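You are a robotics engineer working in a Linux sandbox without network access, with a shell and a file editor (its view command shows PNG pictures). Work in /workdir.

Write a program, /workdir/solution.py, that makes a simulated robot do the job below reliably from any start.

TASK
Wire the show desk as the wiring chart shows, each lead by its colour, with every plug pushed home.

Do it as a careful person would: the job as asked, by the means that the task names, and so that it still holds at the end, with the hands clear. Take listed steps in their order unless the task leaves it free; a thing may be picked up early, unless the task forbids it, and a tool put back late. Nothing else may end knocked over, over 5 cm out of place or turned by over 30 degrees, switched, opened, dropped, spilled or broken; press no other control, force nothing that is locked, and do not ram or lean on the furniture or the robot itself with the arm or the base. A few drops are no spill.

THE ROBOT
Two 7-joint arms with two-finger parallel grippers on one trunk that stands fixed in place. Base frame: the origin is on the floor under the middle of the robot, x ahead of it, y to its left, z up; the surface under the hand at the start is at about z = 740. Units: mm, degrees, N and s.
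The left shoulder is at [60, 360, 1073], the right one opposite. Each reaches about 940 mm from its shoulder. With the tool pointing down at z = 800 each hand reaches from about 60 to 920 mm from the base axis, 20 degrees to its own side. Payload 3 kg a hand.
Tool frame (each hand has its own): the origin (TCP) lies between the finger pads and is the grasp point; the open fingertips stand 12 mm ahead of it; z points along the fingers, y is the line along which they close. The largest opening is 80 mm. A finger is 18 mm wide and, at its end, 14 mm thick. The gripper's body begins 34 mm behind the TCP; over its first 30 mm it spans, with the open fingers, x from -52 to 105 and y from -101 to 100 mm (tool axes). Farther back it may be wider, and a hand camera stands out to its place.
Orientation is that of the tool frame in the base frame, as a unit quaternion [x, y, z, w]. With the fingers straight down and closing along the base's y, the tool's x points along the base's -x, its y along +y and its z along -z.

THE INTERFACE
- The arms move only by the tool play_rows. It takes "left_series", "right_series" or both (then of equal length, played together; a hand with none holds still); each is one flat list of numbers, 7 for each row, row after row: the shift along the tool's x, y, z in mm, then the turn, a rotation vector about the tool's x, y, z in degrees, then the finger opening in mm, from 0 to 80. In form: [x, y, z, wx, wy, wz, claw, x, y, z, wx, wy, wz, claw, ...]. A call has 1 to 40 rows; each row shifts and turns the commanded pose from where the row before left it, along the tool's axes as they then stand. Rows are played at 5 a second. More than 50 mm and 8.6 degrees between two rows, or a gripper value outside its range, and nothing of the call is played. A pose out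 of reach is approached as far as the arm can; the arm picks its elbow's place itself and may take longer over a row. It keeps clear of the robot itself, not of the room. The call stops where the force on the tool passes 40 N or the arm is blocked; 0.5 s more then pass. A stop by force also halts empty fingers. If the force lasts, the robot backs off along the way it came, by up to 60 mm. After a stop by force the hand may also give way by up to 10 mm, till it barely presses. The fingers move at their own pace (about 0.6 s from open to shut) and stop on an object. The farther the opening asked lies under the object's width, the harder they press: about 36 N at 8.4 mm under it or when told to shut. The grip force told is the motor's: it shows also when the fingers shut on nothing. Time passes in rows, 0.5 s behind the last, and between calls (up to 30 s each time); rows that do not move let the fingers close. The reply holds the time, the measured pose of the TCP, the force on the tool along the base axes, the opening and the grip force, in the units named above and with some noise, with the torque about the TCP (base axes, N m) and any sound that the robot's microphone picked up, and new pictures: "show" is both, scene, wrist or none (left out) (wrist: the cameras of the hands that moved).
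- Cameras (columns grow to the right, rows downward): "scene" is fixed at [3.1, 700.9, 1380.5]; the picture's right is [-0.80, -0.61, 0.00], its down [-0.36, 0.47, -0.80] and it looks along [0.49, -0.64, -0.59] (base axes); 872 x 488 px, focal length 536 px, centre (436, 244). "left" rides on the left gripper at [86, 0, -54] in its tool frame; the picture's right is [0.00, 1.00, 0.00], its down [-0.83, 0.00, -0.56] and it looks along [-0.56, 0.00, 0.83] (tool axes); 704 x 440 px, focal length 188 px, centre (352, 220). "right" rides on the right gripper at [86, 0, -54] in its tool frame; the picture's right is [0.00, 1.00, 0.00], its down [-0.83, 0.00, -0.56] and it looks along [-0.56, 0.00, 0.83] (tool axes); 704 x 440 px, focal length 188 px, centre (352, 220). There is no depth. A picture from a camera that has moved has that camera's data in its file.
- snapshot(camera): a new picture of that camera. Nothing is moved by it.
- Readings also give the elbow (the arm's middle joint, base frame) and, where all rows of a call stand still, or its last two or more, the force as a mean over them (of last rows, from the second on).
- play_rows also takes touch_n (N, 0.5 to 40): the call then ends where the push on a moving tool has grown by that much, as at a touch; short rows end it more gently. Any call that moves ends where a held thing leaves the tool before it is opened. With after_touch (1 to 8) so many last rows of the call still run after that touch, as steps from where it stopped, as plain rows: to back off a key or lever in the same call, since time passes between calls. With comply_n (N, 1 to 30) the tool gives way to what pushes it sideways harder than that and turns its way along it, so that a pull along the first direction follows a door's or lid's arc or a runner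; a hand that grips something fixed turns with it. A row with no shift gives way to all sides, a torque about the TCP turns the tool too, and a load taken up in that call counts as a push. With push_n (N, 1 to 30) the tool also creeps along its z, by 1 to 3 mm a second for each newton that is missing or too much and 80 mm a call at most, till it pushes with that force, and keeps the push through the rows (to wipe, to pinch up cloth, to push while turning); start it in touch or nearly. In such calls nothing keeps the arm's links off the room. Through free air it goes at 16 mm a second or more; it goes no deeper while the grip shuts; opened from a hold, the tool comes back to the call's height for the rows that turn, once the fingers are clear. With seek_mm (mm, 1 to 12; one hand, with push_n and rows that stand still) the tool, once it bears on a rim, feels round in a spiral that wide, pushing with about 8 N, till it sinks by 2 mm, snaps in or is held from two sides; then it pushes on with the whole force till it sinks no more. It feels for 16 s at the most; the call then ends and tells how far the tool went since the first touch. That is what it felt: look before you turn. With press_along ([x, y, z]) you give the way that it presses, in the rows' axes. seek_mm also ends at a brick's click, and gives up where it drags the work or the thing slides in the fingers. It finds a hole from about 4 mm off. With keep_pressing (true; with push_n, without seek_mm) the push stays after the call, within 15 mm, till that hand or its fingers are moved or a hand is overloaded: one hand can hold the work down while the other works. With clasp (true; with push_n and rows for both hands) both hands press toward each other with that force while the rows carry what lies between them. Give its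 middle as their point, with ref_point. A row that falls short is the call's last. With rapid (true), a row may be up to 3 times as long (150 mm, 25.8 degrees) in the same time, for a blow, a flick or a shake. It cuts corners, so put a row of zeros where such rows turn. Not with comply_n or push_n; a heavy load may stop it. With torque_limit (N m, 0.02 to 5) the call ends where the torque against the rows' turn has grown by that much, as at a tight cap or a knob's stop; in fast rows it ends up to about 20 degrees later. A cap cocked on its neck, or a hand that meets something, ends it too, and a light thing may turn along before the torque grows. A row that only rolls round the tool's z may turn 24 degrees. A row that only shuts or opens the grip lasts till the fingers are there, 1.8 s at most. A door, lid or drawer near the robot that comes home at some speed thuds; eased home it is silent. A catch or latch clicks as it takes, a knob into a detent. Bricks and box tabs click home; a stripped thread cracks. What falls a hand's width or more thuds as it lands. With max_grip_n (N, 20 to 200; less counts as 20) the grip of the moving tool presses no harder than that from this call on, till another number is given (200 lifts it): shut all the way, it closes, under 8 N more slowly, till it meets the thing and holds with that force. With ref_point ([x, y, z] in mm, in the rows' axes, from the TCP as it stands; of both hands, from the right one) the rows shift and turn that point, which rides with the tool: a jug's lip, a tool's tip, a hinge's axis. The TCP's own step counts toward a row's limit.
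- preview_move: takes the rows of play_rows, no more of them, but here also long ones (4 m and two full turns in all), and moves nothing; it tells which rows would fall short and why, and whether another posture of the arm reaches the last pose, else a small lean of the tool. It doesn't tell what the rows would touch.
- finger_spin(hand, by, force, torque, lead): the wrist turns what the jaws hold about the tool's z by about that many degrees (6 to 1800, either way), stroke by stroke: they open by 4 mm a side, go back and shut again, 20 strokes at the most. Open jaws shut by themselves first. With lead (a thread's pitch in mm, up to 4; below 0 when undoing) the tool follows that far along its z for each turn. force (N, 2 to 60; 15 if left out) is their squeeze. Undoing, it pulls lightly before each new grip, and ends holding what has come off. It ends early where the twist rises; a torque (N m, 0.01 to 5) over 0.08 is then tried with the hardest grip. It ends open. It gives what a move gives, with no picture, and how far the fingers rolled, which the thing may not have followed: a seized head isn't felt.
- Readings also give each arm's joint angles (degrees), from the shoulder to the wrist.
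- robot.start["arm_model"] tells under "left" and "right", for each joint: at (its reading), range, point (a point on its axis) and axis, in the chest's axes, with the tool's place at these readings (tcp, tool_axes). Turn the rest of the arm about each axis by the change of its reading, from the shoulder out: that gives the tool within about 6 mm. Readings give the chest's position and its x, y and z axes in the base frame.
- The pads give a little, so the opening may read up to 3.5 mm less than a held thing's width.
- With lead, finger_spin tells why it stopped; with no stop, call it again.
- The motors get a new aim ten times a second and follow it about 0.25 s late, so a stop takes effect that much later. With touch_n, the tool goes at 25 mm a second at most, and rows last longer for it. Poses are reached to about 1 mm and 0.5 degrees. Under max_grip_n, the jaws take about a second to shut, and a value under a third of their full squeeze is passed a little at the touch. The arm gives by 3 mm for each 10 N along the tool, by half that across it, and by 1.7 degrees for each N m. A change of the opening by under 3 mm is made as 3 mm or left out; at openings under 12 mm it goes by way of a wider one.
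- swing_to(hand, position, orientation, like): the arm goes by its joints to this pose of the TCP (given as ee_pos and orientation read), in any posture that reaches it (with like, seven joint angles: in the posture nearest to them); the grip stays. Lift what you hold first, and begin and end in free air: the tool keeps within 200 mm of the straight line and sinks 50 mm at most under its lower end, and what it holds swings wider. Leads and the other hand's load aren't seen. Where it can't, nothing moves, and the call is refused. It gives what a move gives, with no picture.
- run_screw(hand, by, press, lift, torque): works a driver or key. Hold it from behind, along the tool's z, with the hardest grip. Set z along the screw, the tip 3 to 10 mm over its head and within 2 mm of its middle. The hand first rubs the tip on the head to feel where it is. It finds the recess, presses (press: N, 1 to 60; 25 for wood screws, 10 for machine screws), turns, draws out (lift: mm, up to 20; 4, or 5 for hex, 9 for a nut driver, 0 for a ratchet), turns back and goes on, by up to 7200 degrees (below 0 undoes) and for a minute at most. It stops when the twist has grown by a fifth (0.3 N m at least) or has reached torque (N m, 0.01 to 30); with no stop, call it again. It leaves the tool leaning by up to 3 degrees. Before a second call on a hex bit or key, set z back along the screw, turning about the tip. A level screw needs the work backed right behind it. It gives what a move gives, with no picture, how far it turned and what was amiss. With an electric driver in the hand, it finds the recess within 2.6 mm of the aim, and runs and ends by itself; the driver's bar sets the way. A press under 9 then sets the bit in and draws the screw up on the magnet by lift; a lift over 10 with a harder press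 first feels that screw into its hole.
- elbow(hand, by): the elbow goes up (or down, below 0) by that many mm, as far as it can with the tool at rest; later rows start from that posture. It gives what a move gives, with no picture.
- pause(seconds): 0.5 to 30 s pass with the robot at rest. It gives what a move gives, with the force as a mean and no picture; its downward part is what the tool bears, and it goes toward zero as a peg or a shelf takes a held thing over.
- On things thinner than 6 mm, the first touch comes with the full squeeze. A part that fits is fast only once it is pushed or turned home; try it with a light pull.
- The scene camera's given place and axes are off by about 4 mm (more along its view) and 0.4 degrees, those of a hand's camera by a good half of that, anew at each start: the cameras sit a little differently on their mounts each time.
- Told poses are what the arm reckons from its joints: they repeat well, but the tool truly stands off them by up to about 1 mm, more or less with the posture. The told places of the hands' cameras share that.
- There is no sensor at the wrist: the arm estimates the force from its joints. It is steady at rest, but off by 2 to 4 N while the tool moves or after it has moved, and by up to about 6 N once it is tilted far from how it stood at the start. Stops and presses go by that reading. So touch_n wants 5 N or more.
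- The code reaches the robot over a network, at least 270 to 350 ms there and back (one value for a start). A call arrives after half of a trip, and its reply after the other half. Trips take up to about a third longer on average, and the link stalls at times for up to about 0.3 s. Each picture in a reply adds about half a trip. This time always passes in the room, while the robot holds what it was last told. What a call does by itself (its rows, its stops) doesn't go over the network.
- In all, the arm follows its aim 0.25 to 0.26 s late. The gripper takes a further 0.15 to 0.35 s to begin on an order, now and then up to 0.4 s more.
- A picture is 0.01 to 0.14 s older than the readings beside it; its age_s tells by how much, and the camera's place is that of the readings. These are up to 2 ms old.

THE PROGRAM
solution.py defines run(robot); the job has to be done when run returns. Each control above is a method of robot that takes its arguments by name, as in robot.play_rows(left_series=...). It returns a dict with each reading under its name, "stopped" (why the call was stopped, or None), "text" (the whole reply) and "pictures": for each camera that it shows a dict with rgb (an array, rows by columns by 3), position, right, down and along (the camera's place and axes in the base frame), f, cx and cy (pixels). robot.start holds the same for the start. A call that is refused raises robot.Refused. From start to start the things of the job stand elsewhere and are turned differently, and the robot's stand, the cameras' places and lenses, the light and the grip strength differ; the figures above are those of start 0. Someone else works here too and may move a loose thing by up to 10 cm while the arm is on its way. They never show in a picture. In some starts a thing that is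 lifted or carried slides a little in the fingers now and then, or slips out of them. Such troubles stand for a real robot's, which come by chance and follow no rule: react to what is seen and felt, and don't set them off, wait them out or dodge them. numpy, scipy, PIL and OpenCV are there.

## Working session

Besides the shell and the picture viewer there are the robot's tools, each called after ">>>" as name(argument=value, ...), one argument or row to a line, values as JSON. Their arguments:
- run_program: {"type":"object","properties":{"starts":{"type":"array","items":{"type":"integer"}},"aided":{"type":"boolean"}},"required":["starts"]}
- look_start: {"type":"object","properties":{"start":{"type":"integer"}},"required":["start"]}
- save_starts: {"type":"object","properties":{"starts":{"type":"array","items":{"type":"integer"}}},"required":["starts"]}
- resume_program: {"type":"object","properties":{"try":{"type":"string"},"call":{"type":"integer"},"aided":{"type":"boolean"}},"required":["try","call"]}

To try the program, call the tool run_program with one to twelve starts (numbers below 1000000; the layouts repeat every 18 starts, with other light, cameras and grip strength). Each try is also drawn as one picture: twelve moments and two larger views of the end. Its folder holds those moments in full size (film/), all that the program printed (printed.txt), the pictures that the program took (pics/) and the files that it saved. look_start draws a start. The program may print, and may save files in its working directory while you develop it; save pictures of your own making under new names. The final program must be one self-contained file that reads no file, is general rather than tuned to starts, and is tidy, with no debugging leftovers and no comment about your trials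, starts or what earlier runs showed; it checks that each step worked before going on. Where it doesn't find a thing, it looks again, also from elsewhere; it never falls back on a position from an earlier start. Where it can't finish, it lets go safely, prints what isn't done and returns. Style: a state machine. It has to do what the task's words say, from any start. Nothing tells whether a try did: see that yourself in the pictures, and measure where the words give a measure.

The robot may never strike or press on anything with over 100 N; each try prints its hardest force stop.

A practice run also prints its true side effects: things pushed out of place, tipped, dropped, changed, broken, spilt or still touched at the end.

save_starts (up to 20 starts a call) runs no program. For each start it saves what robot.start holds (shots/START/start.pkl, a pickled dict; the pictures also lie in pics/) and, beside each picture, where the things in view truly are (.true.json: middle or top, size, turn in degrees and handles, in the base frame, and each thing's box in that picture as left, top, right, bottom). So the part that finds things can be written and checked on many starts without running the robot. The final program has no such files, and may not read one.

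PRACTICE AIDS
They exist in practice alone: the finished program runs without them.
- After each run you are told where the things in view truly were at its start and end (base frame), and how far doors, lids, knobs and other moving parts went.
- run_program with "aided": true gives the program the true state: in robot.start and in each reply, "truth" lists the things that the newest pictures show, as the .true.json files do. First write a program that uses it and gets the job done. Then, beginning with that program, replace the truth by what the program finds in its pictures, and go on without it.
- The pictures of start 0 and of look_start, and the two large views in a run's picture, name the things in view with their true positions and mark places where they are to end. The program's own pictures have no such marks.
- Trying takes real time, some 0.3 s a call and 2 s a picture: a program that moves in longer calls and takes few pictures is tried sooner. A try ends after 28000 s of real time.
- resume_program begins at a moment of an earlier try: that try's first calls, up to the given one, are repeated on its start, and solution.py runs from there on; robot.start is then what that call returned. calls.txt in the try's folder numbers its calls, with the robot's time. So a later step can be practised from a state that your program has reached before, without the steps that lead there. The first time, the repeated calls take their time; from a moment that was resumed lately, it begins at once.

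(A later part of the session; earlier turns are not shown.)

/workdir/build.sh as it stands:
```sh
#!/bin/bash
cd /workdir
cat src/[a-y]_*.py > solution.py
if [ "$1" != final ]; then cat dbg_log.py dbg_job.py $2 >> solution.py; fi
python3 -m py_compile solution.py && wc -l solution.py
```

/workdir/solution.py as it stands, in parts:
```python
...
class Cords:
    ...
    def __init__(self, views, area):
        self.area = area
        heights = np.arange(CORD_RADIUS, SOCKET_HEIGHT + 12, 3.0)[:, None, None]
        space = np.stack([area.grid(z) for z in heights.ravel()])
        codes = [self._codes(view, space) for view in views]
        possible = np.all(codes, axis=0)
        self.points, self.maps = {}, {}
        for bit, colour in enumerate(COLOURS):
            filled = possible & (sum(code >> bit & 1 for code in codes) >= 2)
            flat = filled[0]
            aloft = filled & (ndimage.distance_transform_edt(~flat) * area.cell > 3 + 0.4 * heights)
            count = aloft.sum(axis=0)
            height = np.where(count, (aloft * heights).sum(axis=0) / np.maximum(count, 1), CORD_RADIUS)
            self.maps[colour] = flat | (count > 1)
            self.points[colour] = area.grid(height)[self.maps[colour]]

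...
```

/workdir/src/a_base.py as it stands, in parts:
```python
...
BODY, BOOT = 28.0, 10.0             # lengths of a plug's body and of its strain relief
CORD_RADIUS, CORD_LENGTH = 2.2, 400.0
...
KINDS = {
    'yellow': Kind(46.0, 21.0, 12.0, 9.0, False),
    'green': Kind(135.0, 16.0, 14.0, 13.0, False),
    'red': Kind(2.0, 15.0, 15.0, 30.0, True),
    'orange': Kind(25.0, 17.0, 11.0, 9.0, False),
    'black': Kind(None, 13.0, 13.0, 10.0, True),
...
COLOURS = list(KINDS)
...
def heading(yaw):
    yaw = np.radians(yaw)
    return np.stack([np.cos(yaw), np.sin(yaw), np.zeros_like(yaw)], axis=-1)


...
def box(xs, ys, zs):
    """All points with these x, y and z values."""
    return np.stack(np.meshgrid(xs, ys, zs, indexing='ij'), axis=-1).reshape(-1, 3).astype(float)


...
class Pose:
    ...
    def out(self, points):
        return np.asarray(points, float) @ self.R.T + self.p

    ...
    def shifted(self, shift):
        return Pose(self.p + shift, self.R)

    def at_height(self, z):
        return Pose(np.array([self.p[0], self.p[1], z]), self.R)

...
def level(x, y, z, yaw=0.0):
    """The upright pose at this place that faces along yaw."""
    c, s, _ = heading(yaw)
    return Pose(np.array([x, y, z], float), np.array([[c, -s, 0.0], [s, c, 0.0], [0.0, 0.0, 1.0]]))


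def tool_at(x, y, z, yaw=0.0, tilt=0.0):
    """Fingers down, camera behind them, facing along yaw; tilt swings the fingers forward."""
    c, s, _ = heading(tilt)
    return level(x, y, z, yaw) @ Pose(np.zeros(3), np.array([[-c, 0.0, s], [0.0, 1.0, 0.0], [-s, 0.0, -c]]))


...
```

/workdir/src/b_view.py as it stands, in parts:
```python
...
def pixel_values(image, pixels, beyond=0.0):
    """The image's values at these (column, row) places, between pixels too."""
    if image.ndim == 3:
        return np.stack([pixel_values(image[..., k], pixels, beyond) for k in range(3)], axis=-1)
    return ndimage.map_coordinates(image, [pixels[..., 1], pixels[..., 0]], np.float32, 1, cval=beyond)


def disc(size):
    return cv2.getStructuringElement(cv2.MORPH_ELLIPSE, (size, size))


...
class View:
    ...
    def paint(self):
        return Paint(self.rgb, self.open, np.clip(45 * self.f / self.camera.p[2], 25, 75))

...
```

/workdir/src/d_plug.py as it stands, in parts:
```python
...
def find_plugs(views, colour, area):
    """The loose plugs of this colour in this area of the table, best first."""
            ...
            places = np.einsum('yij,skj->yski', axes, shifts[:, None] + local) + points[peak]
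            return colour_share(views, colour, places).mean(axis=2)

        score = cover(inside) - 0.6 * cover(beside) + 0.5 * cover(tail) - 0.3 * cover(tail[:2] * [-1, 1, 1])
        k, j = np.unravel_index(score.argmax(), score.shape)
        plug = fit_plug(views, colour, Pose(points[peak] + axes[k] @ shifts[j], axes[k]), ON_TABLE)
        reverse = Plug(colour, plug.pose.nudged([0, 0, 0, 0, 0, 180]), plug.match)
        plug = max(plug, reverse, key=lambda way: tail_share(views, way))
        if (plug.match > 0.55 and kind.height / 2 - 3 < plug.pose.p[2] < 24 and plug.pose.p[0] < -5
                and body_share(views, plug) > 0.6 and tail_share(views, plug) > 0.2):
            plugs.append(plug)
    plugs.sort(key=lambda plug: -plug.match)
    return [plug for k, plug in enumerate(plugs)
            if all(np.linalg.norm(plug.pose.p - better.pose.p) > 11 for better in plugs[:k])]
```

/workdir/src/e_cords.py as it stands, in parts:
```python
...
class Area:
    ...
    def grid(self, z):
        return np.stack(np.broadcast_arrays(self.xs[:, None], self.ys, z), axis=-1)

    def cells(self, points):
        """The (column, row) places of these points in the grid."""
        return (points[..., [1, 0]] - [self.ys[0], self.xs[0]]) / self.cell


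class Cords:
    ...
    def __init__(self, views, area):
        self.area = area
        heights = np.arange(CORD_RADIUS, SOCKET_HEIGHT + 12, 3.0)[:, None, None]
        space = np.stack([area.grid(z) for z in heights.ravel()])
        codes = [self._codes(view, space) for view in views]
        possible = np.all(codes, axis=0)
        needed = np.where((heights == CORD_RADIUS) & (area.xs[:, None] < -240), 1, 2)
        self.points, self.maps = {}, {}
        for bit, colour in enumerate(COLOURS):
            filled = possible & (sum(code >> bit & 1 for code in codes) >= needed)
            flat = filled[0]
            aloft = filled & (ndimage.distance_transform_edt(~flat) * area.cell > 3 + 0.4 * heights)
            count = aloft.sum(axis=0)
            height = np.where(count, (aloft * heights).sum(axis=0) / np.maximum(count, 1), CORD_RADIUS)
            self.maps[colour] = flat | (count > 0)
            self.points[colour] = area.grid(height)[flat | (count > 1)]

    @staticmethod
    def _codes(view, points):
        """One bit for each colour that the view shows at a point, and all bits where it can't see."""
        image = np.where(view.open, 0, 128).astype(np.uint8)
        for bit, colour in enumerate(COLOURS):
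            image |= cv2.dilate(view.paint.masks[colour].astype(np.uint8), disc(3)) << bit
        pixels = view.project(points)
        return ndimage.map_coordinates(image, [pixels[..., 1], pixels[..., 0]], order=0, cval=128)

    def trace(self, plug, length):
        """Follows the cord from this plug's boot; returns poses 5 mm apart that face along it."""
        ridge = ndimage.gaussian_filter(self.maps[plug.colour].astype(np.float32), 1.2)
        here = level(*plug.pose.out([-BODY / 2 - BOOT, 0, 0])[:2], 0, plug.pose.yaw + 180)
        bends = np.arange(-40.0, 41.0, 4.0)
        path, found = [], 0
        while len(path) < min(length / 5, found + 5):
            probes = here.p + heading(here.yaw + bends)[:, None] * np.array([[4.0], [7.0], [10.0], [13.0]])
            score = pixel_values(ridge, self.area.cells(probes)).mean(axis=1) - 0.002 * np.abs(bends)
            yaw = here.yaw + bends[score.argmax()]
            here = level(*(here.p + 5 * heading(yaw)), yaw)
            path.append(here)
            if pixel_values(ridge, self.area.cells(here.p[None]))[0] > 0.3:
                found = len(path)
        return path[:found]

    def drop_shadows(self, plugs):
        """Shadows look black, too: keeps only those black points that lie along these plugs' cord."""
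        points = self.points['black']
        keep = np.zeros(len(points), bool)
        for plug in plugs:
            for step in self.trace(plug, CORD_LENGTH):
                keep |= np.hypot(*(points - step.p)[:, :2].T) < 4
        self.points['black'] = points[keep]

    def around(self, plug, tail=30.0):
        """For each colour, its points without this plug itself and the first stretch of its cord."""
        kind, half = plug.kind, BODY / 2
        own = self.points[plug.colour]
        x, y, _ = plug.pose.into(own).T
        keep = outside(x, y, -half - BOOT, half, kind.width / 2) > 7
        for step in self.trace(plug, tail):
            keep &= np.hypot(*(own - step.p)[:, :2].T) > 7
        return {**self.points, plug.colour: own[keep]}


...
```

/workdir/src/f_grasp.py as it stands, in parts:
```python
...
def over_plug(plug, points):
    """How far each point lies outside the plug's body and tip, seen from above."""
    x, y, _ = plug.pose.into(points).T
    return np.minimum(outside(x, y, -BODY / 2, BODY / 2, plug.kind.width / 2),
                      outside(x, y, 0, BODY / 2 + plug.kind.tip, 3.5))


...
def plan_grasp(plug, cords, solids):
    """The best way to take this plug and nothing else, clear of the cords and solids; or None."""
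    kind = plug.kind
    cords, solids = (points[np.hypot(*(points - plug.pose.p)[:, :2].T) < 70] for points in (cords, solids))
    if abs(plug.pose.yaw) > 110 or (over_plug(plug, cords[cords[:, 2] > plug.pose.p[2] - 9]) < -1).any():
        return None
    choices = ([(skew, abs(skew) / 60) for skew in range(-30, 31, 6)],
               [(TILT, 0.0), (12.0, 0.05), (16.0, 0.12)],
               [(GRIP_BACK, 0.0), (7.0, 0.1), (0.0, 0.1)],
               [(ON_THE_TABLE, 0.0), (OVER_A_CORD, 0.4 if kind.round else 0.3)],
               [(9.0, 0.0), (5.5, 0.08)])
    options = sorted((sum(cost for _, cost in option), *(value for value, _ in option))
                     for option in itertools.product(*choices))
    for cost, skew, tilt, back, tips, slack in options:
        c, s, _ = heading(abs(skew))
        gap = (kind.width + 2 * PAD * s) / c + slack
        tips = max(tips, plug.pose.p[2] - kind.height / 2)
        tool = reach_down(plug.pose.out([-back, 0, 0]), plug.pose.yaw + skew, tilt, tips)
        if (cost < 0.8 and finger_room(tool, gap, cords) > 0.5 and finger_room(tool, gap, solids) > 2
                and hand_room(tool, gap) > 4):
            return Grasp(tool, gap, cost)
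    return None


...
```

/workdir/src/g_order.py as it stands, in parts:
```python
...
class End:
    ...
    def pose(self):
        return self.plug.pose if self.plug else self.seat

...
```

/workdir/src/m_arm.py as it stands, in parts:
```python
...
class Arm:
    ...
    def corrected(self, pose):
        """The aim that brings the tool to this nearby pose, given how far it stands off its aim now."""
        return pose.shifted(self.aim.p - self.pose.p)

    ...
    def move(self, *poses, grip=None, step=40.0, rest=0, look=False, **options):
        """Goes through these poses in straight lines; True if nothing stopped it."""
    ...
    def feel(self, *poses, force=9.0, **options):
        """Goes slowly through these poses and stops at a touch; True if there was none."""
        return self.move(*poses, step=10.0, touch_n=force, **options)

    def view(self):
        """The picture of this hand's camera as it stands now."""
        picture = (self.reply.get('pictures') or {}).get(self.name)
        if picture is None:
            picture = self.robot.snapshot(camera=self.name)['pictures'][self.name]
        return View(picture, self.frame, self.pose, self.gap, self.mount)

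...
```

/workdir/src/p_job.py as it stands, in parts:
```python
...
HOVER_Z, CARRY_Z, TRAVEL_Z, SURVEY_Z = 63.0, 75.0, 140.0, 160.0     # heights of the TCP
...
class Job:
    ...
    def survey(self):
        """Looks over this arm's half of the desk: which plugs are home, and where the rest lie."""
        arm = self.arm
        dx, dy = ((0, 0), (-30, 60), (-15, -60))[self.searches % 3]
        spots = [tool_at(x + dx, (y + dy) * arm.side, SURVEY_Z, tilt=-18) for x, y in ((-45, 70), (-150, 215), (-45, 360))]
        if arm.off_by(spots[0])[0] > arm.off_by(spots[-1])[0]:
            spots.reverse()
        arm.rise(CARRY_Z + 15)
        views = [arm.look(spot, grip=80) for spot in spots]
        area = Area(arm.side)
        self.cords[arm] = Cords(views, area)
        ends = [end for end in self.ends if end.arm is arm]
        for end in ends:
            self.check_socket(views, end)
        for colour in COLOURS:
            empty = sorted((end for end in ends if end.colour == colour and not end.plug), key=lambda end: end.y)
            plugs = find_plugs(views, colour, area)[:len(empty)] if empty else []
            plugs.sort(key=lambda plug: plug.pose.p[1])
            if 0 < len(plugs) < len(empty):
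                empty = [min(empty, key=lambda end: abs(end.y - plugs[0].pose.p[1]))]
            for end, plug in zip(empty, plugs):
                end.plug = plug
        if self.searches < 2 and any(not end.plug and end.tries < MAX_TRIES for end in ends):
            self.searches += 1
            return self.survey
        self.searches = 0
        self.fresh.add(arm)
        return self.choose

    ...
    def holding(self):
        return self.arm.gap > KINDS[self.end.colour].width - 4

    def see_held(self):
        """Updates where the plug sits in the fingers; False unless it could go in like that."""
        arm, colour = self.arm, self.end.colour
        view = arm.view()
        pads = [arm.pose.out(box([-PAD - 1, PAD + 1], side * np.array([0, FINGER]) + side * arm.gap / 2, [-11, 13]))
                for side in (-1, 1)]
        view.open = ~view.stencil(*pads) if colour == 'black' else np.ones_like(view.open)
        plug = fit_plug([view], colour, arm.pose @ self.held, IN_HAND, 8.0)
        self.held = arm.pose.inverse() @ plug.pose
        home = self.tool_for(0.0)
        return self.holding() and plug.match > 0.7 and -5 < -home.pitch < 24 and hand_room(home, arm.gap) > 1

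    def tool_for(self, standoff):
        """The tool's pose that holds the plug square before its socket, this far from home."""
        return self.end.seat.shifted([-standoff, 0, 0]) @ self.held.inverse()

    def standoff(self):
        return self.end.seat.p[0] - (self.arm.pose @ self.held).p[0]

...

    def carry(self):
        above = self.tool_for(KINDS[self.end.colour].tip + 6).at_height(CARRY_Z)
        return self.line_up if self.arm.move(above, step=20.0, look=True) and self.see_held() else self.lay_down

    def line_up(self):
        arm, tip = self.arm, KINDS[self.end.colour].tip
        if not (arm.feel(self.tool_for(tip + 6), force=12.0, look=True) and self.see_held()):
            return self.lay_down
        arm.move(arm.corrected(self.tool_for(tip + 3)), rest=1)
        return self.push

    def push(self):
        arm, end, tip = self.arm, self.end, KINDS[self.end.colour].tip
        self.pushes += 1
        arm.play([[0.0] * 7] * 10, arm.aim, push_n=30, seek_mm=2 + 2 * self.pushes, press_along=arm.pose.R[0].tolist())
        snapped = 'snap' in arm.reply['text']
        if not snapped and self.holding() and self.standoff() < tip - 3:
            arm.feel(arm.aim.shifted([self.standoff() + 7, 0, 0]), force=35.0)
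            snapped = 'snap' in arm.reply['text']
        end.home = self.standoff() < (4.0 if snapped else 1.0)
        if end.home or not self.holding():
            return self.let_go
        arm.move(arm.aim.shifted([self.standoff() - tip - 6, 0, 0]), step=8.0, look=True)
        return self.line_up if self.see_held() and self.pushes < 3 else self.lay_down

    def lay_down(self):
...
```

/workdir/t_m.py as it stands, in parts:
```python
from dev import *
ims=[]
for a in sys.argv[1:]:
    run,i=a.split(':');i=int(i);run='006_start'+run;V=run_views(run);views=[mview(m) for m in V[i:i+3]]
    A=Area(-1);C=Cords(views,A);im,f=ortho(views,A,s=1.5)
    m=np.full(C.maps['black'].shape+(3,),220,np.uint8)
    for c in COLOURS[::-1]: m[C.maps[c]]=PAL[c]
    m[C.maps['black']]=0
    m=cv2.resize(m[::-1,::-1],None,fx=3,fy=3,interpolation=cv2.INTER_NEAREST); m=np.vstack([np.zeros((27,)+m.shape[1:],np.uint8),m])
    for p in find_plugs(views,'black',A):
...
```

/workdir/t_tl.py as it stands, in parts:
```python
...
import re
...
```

View /workdir/v/a.png

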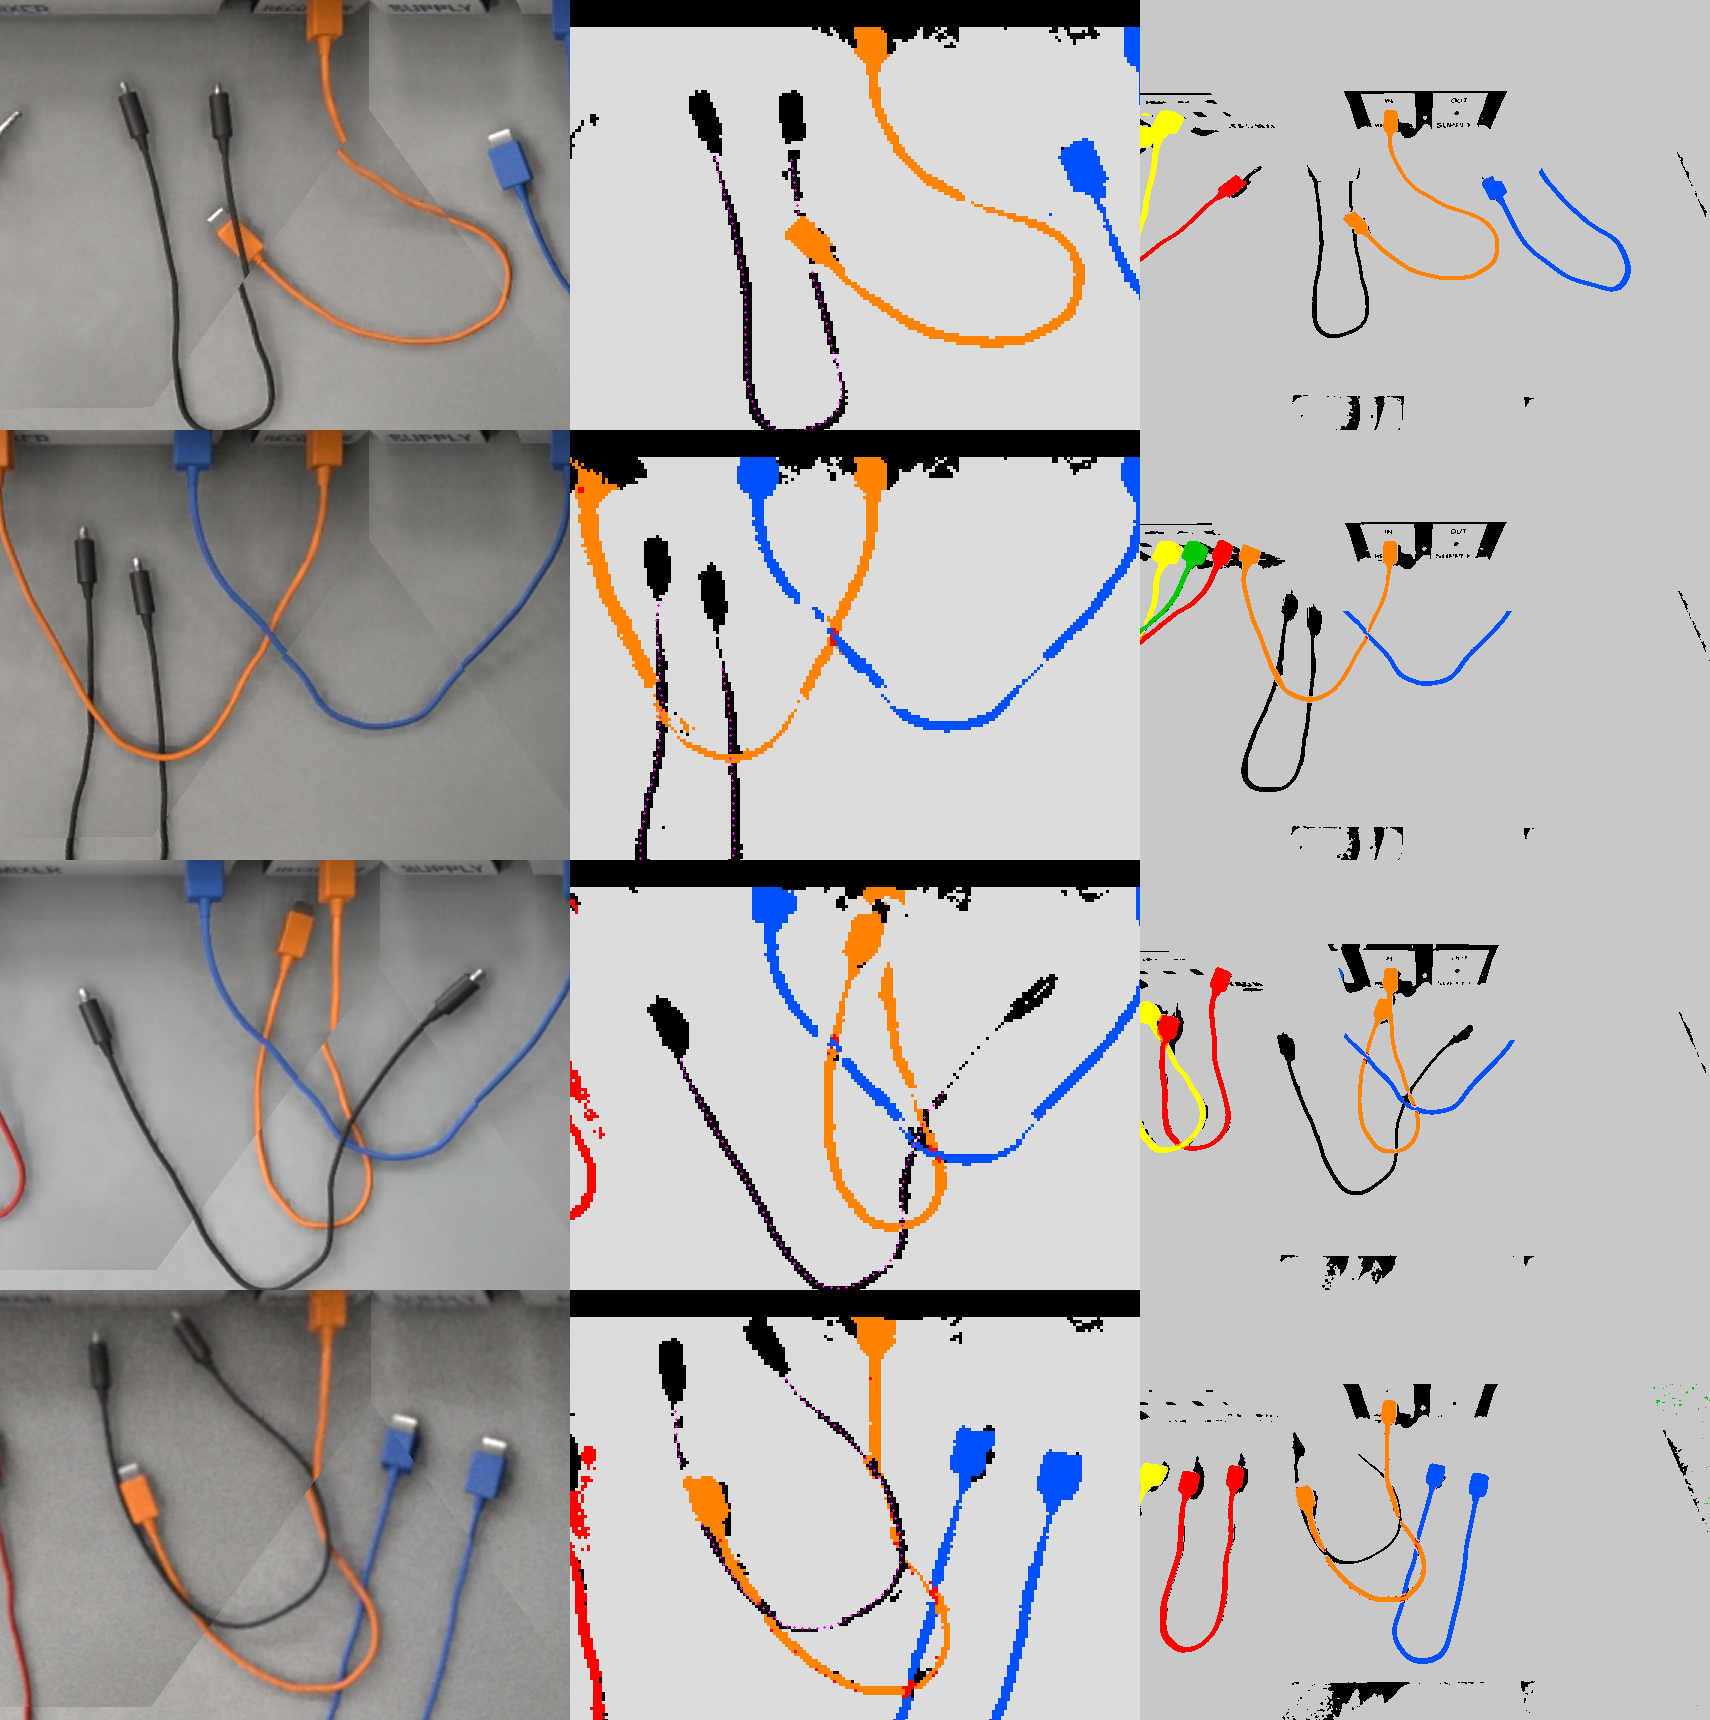

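```bash
cd /workdir && python3 - <<'EOF'
p='src/e_cords.py'; s=open(p).read()
a=s.index("    def trace(self, plug, length):"); b=s.index("    def drop_shadows")
s=s[:a]+'''    def trace(self, plug, length):
        """Follows the cord from this plug's boot; returns poses 5 mm apart that face along it."""
        ridge = ndimage.gaussian_filter(self.maps[plug.colour].astype(np.float32), 1.0)
        covered = np.any(list(self.maps.values()), axis=0)
        gain = np.maximum(np.minimum(ridge / 0.3, 1) + 0.5 * ridge, 0.5 * covered) - 0.5
        bends = np.arange(-32.0, 33.0, 8.0)
        paths = np.array([[[*plug.pose.out([-BODY / 2 - BOOT, 0, 0])[:2], plug.pose.yaw + 180]]])
        scores, best = np.zeros(1), (0.0, [])
        for _ in range(int(length / 5)):
            steps = (paths[:, -1:] + box([0], [0], bends)).reshape(-1, 3)
            steps += 5 * heading(steps[:, 2])
            totals = (scores[:, None] - (bends / 45) ** 2).ravel() + pixel_values(gain, self.area.cells(steps))
            order = np.argsort(-totals)
            _, distinct = np.unique(np.round(steps[order] / [2, 2, 16]), axis=0, return_index=True)
            keep = order[np.sort(distinct)[:80]]
            paths, scores = np.hstack([paths[keep // len(bends)], steps[keep, None]]), totals[keep]
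            if scores[0] > best[0]:
                best = (scores[0], paths[0, 1:])
        return [level(x, y, 0, yaw) for x, y, yaw in best[1]]

'''+s[b:]
s=s.replace("""        image = np.where(view.open, 0, 128).astype(np.uint8)
        for bit, colour in enumerate(COLOURS):
            image |= cv2.dilate(view.paint.masks[colour].astype(np.uint8), disc(3)) << bit
""","""        light = view.paint.rgb.max(axis=2)
        dark_line = view.open & (light < 0.62 * cv2.morphologyEx(light, cv2.MORPH_CLOSE, disc(9)))
        masks = {**view.paint.masks, 'black': view.paint.masks['black'] | dark_line}
        image = np.where(view.open, 0, 128).astype(np.uint8)
        for bit, colour in enumerate(COLOURS):
            image |= cv2.dilate(masks[colour].astype(np.uint8), disc(3)) << bit
""")
s=s.replace("self.points[colour] = area.grid(height)[flat | (count > 1)]","self.points[colour] = area.grid(height)[flat | (count > (colour != 'black'))]")
open(p,'w').write(s)
EOF
python3 t_m.py 4:62 8:42 14:118 8:24; python3 t_tl.py 006_start0 006_start4 006_start8 006_start14
```

```text
0:68 (-62,-95 m1.00 n20) (-56,106 m0.69 n20) (-6,-362 m0.56 n0)
0:119 (-66,-91 m1.00 n20) (-8,-349 m0.62 n0)
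4:15 (-65,-113 m1.00 n20) (-74,-54 m1.00 n20) (-69,23 m0.67 n6) (-44,80 m0.66 n4)
8:15 (-41,-98 m1.00 n20) (-43,-37 m1.00 n20) (-102,92 m0.88 n2) (-87,96 m0.79 n17)
8:24 (-42,-35 m1.00 n20) (-26,-96 m1.00 n19) (-107,90 m0.94 n4) (-91,95 m0.82 n18)
8:30 (-25,-98 m0.99 n20) (-99,93 m0.88 n2)
8:36 (-104,92 m0.89 n3) (-87,95 m0.81 n12)
8:42 (-83,96 m0.81 n18) (-105,25 m0.73 n20)
8:48 (-101,92 m0.90 n16) (-18,-105 m0.64 n0)
8:72 (-47,93 m0.58 n14)
8:93 (-24,-107 m0.62 n0)
8:102 (-18,-106 m0.63 n0)
14:27 (-103,-15 m1.00 n20) (-99,-75 m1.00 n20) (-66,128 m0.90 n0)
14:44 (-98,-14 m1.00 n20) (-85,-83 m1.00 n20) (-67,128 m0.91 n0)
14:61 (-99,-22 m1.00 n20) (-77,-73 m1.00 n20) (-69,125 m0.92 n0)
14:96 (-96,-31 m1.00 n20) (-101,-267 m1.00 n20) (-69,126 m0.94 n17)
14:102 (-96,-32 m1.00 n20) (-100,-268 m1.00 n20) (-68,126 m0.96 n18)
14:107 (-99,-31 m1.00 n20) (-64,128 m0.79 n0) (-96,-264 m0.77 n20)
14:166 (-75,-41 m1.00 n20) (-59,118 m0.69 n0)
73
```

View /workdir/v/a.png

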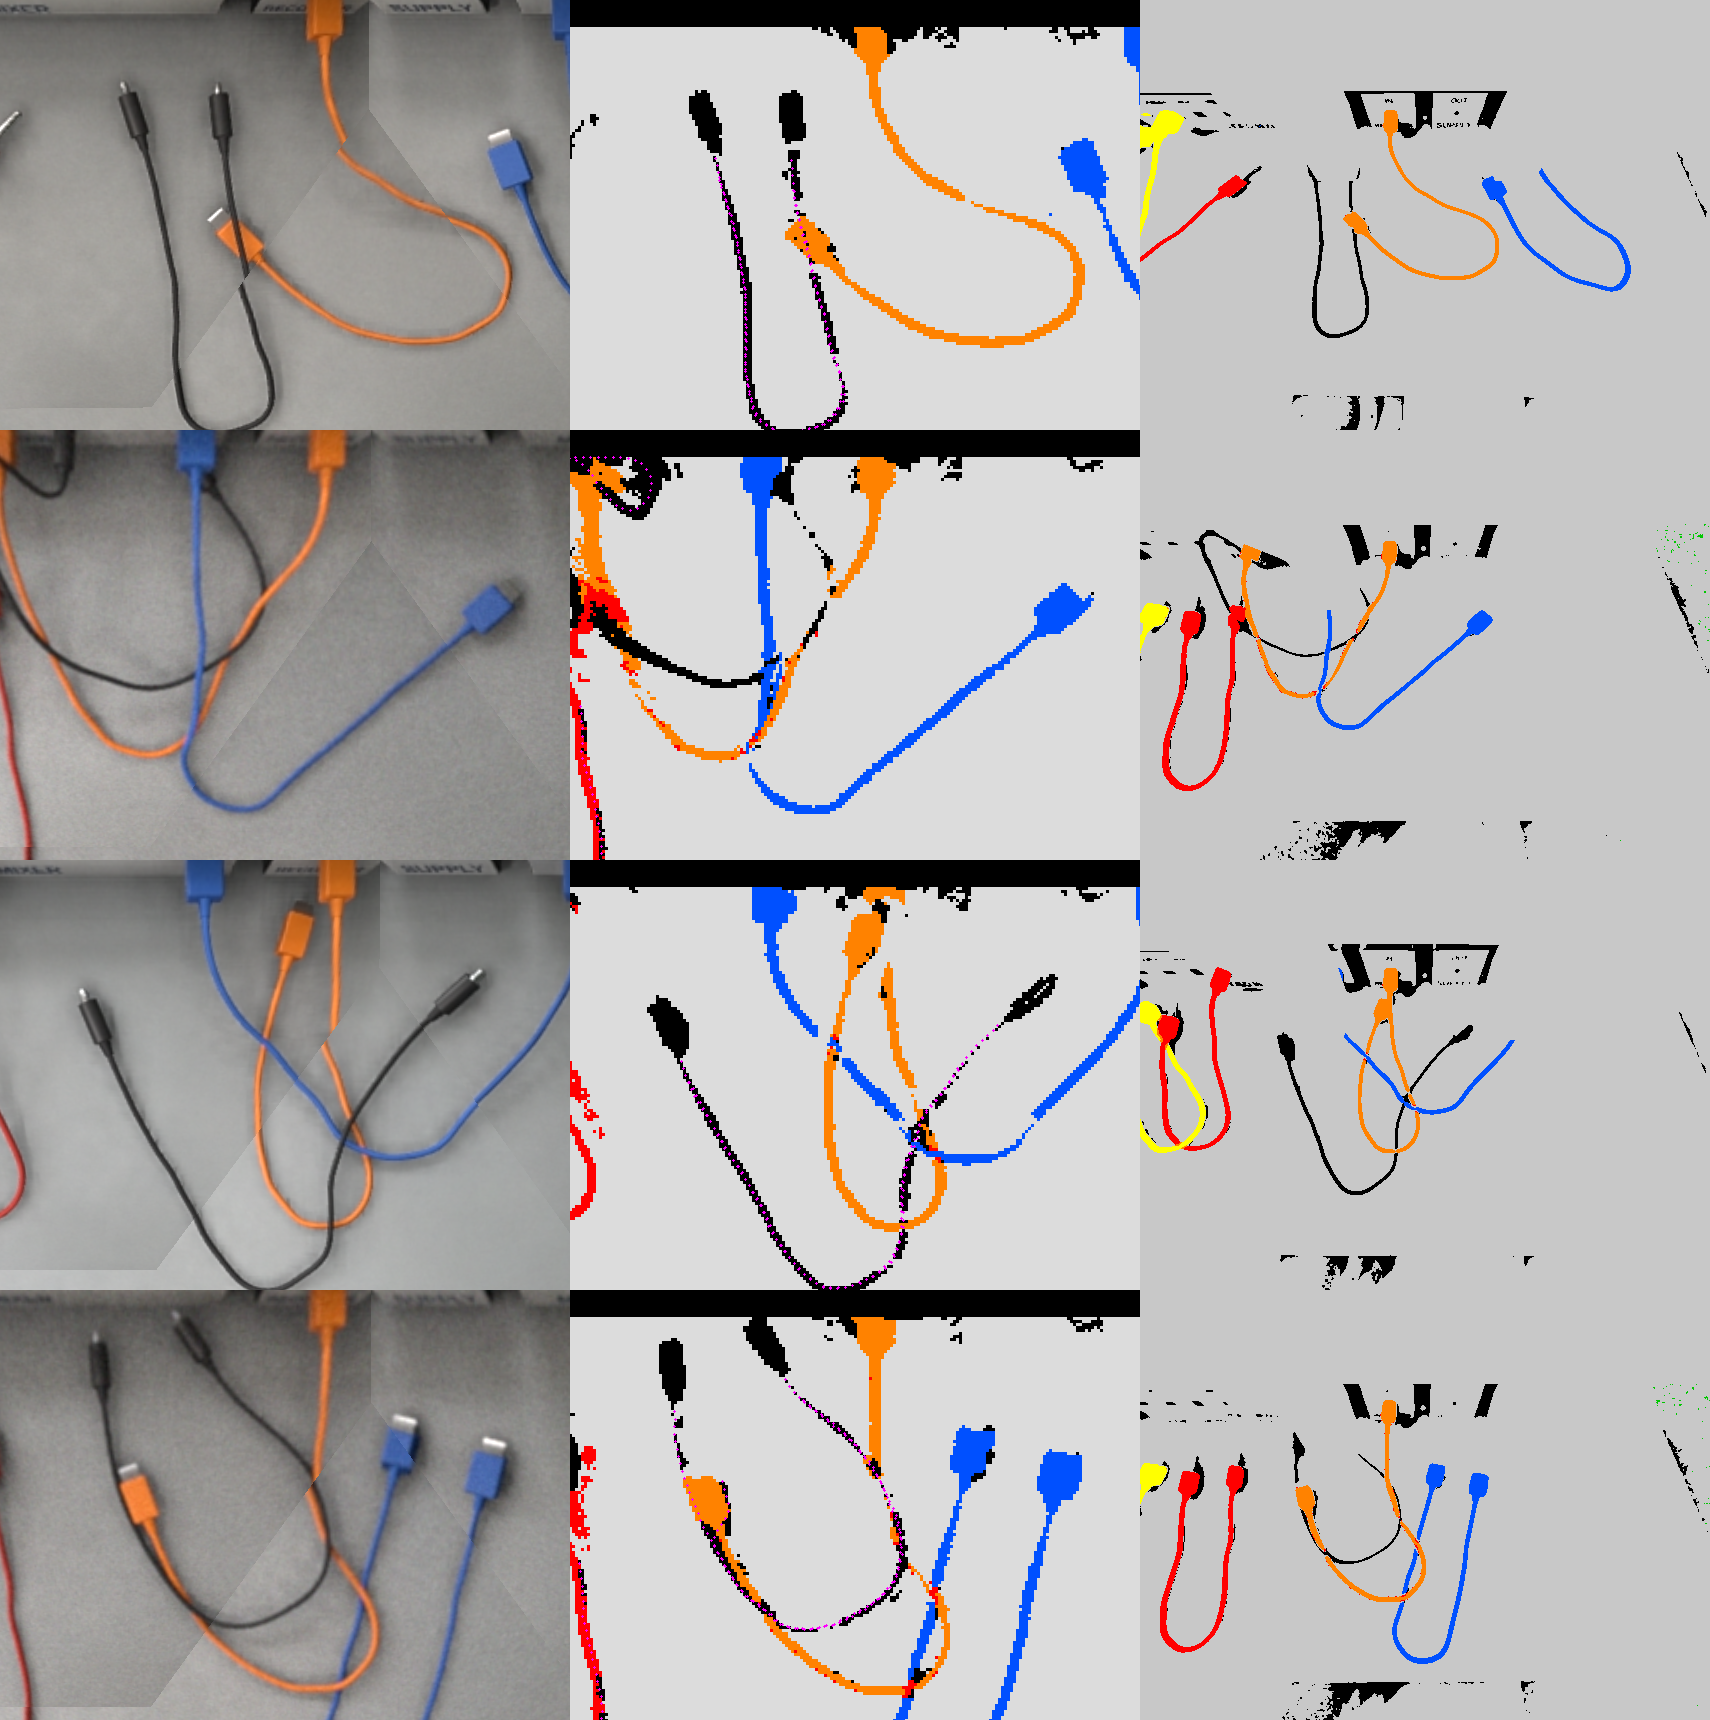

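```bash
cd /workdir && python3 - <<'EOF'
p='src/e_cords.py'; s=open(p).read()
a=s.index("    def drop_shadows"); b=s.index("    def around")
s=s[:a]+'''    def drop_shadows(self, plugs):
        """Shadows look black, too: puts the cord that runs from these plugs in place of the black points."""
        dark, cord = self.points['black'], [np.zeros((0, 3))]
        for path in filter(None, (self.trace(plug, CORD_LENGTH) for plug in plugs)):
            near = np.array([np.hypot(*(dark - step.p)[:, :2].T) < 3 for step in path])
            seen = np.flatnonzero(near.any(axis=1))
            if len(seen):
                heights = np.interp(range(len(path)), seen, [dark[near[k], 2].mean() for k in seen])
                cord += [step.out(box([0], [-2.5, 2.5], [z])) for step, z in zip(path, heights)]
        self.points['black'] = np.vstack(cord)

'''+s[b:]
s=s.replace("""            self.points[colour] = area.grid(height)[flat | (count > (colour != 'black'))]""","""            self.points[colour] = area.grid(height)[self.maps[colour]]""")
s=s.replace("self.maps[colour] = flat | (count > 0)","self.maps[colour] = flat | (count >= (1 if colour == 'black' else 2))")
open(p,'w').write(s)

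p='src/f_grasp.py'; s=open(p).read()
s=s.replace("cords[:, 2] > plug.pose.p[2] - 9","cords[:, 2] > plug.pose.p[2] - 2")
open(p,'w').write(s)

p='src/d_plug.py'; s=open(p).read()
s=s.replace("plug.pose.p[0] < -5","plug.pose.p[0] < -10")
open(p,'w').write(s)

p='src/p_job.py'; s=open(p).read()
s=s.replace("""            plugs = find_plugs(views, colour, area)[:len(empty)] if empty else []
            plugs.sort(key=lambda plug: plug.pose.p[1])
""","""            plugs = [plug for plug in find_plugs(views, colour, area) if not self.is_shadow(plug)] if empty else []
            plugs = sorted(plugs[:len(empty)], key=lambda plug: plug.pose.p[1])
""")
s=s.replace("""        if self.searches < 2 and any(not end.plug""","""        self.cords[arm].drop_shadows([end.plug for end in self.ends if end.plug and end.colour == 'black'])
        if self.searches < 2 and any(not end.plug""")
s=s.replace("""    @staticmethod
    def check_socket""","""    def is_shadow(self, plug):
        \"\"\"Whether what looks like a black plug lies where a coloured one leaves no room for it.\"\"\"
        return plug.colour == 'black' and plug.pose.p[2] < 12 and any(
            over_plug(end.plug, plug.pose.p) < 5
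            for end in self.ends if end.plug and end.colour != 'black' and not end.in_socket)

    @staticmethod
    def check_socket""")
a=s.index("    def carry(self):"); b=s.index("    def push(self):")
s=s[:a]+'''    def carry(self):
        """Takes the plug to before its socket and looks at it there, with the bare table behind it."""
        there = self.arm.move(tool_at(-110, self.end.y, CARRY_Z + 5, tilt=-25), step=20.0, look=True)
        return self.line_up if there and self.see_held() and self.pushes < 3 else self.lay_down

    def line_up(self):
        arm, tip = self.arm, KINDS[self.end.colour].tip
        before = self.tool_for(tip + 6)
        if not (arm.move(before.at_height(CARRY_Z), step=20.0) and arm.feel(before, force=12.0) and self.holding()):
            return self.lay_down
        arm.move(arm.corrected(self.tool_for(tip + 3)), rest=1)
        return self.push

'''+s[b:]
s=s.replace("""        arm.move(arm.aim.shifted([self.standoff() - tip - 6, 0, 0]), step=8.0, look=True)
        return self.line_up if self.see_held() and self.pushes < 3 else self.lay_down
""","""        arm.move(arm.aim.shifted([self.standoff() - tip - 6, 0, 0]), step=8.0)
        return self.lift
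""")
s=s.replace("""        return self.holding() and plug.match > 0.7 and""","""        return self.holding() and plug.match > 0.6 and""")
open(p,'w').write(s)
EOF
./build.sh
```

```text
1405 solution.py
```

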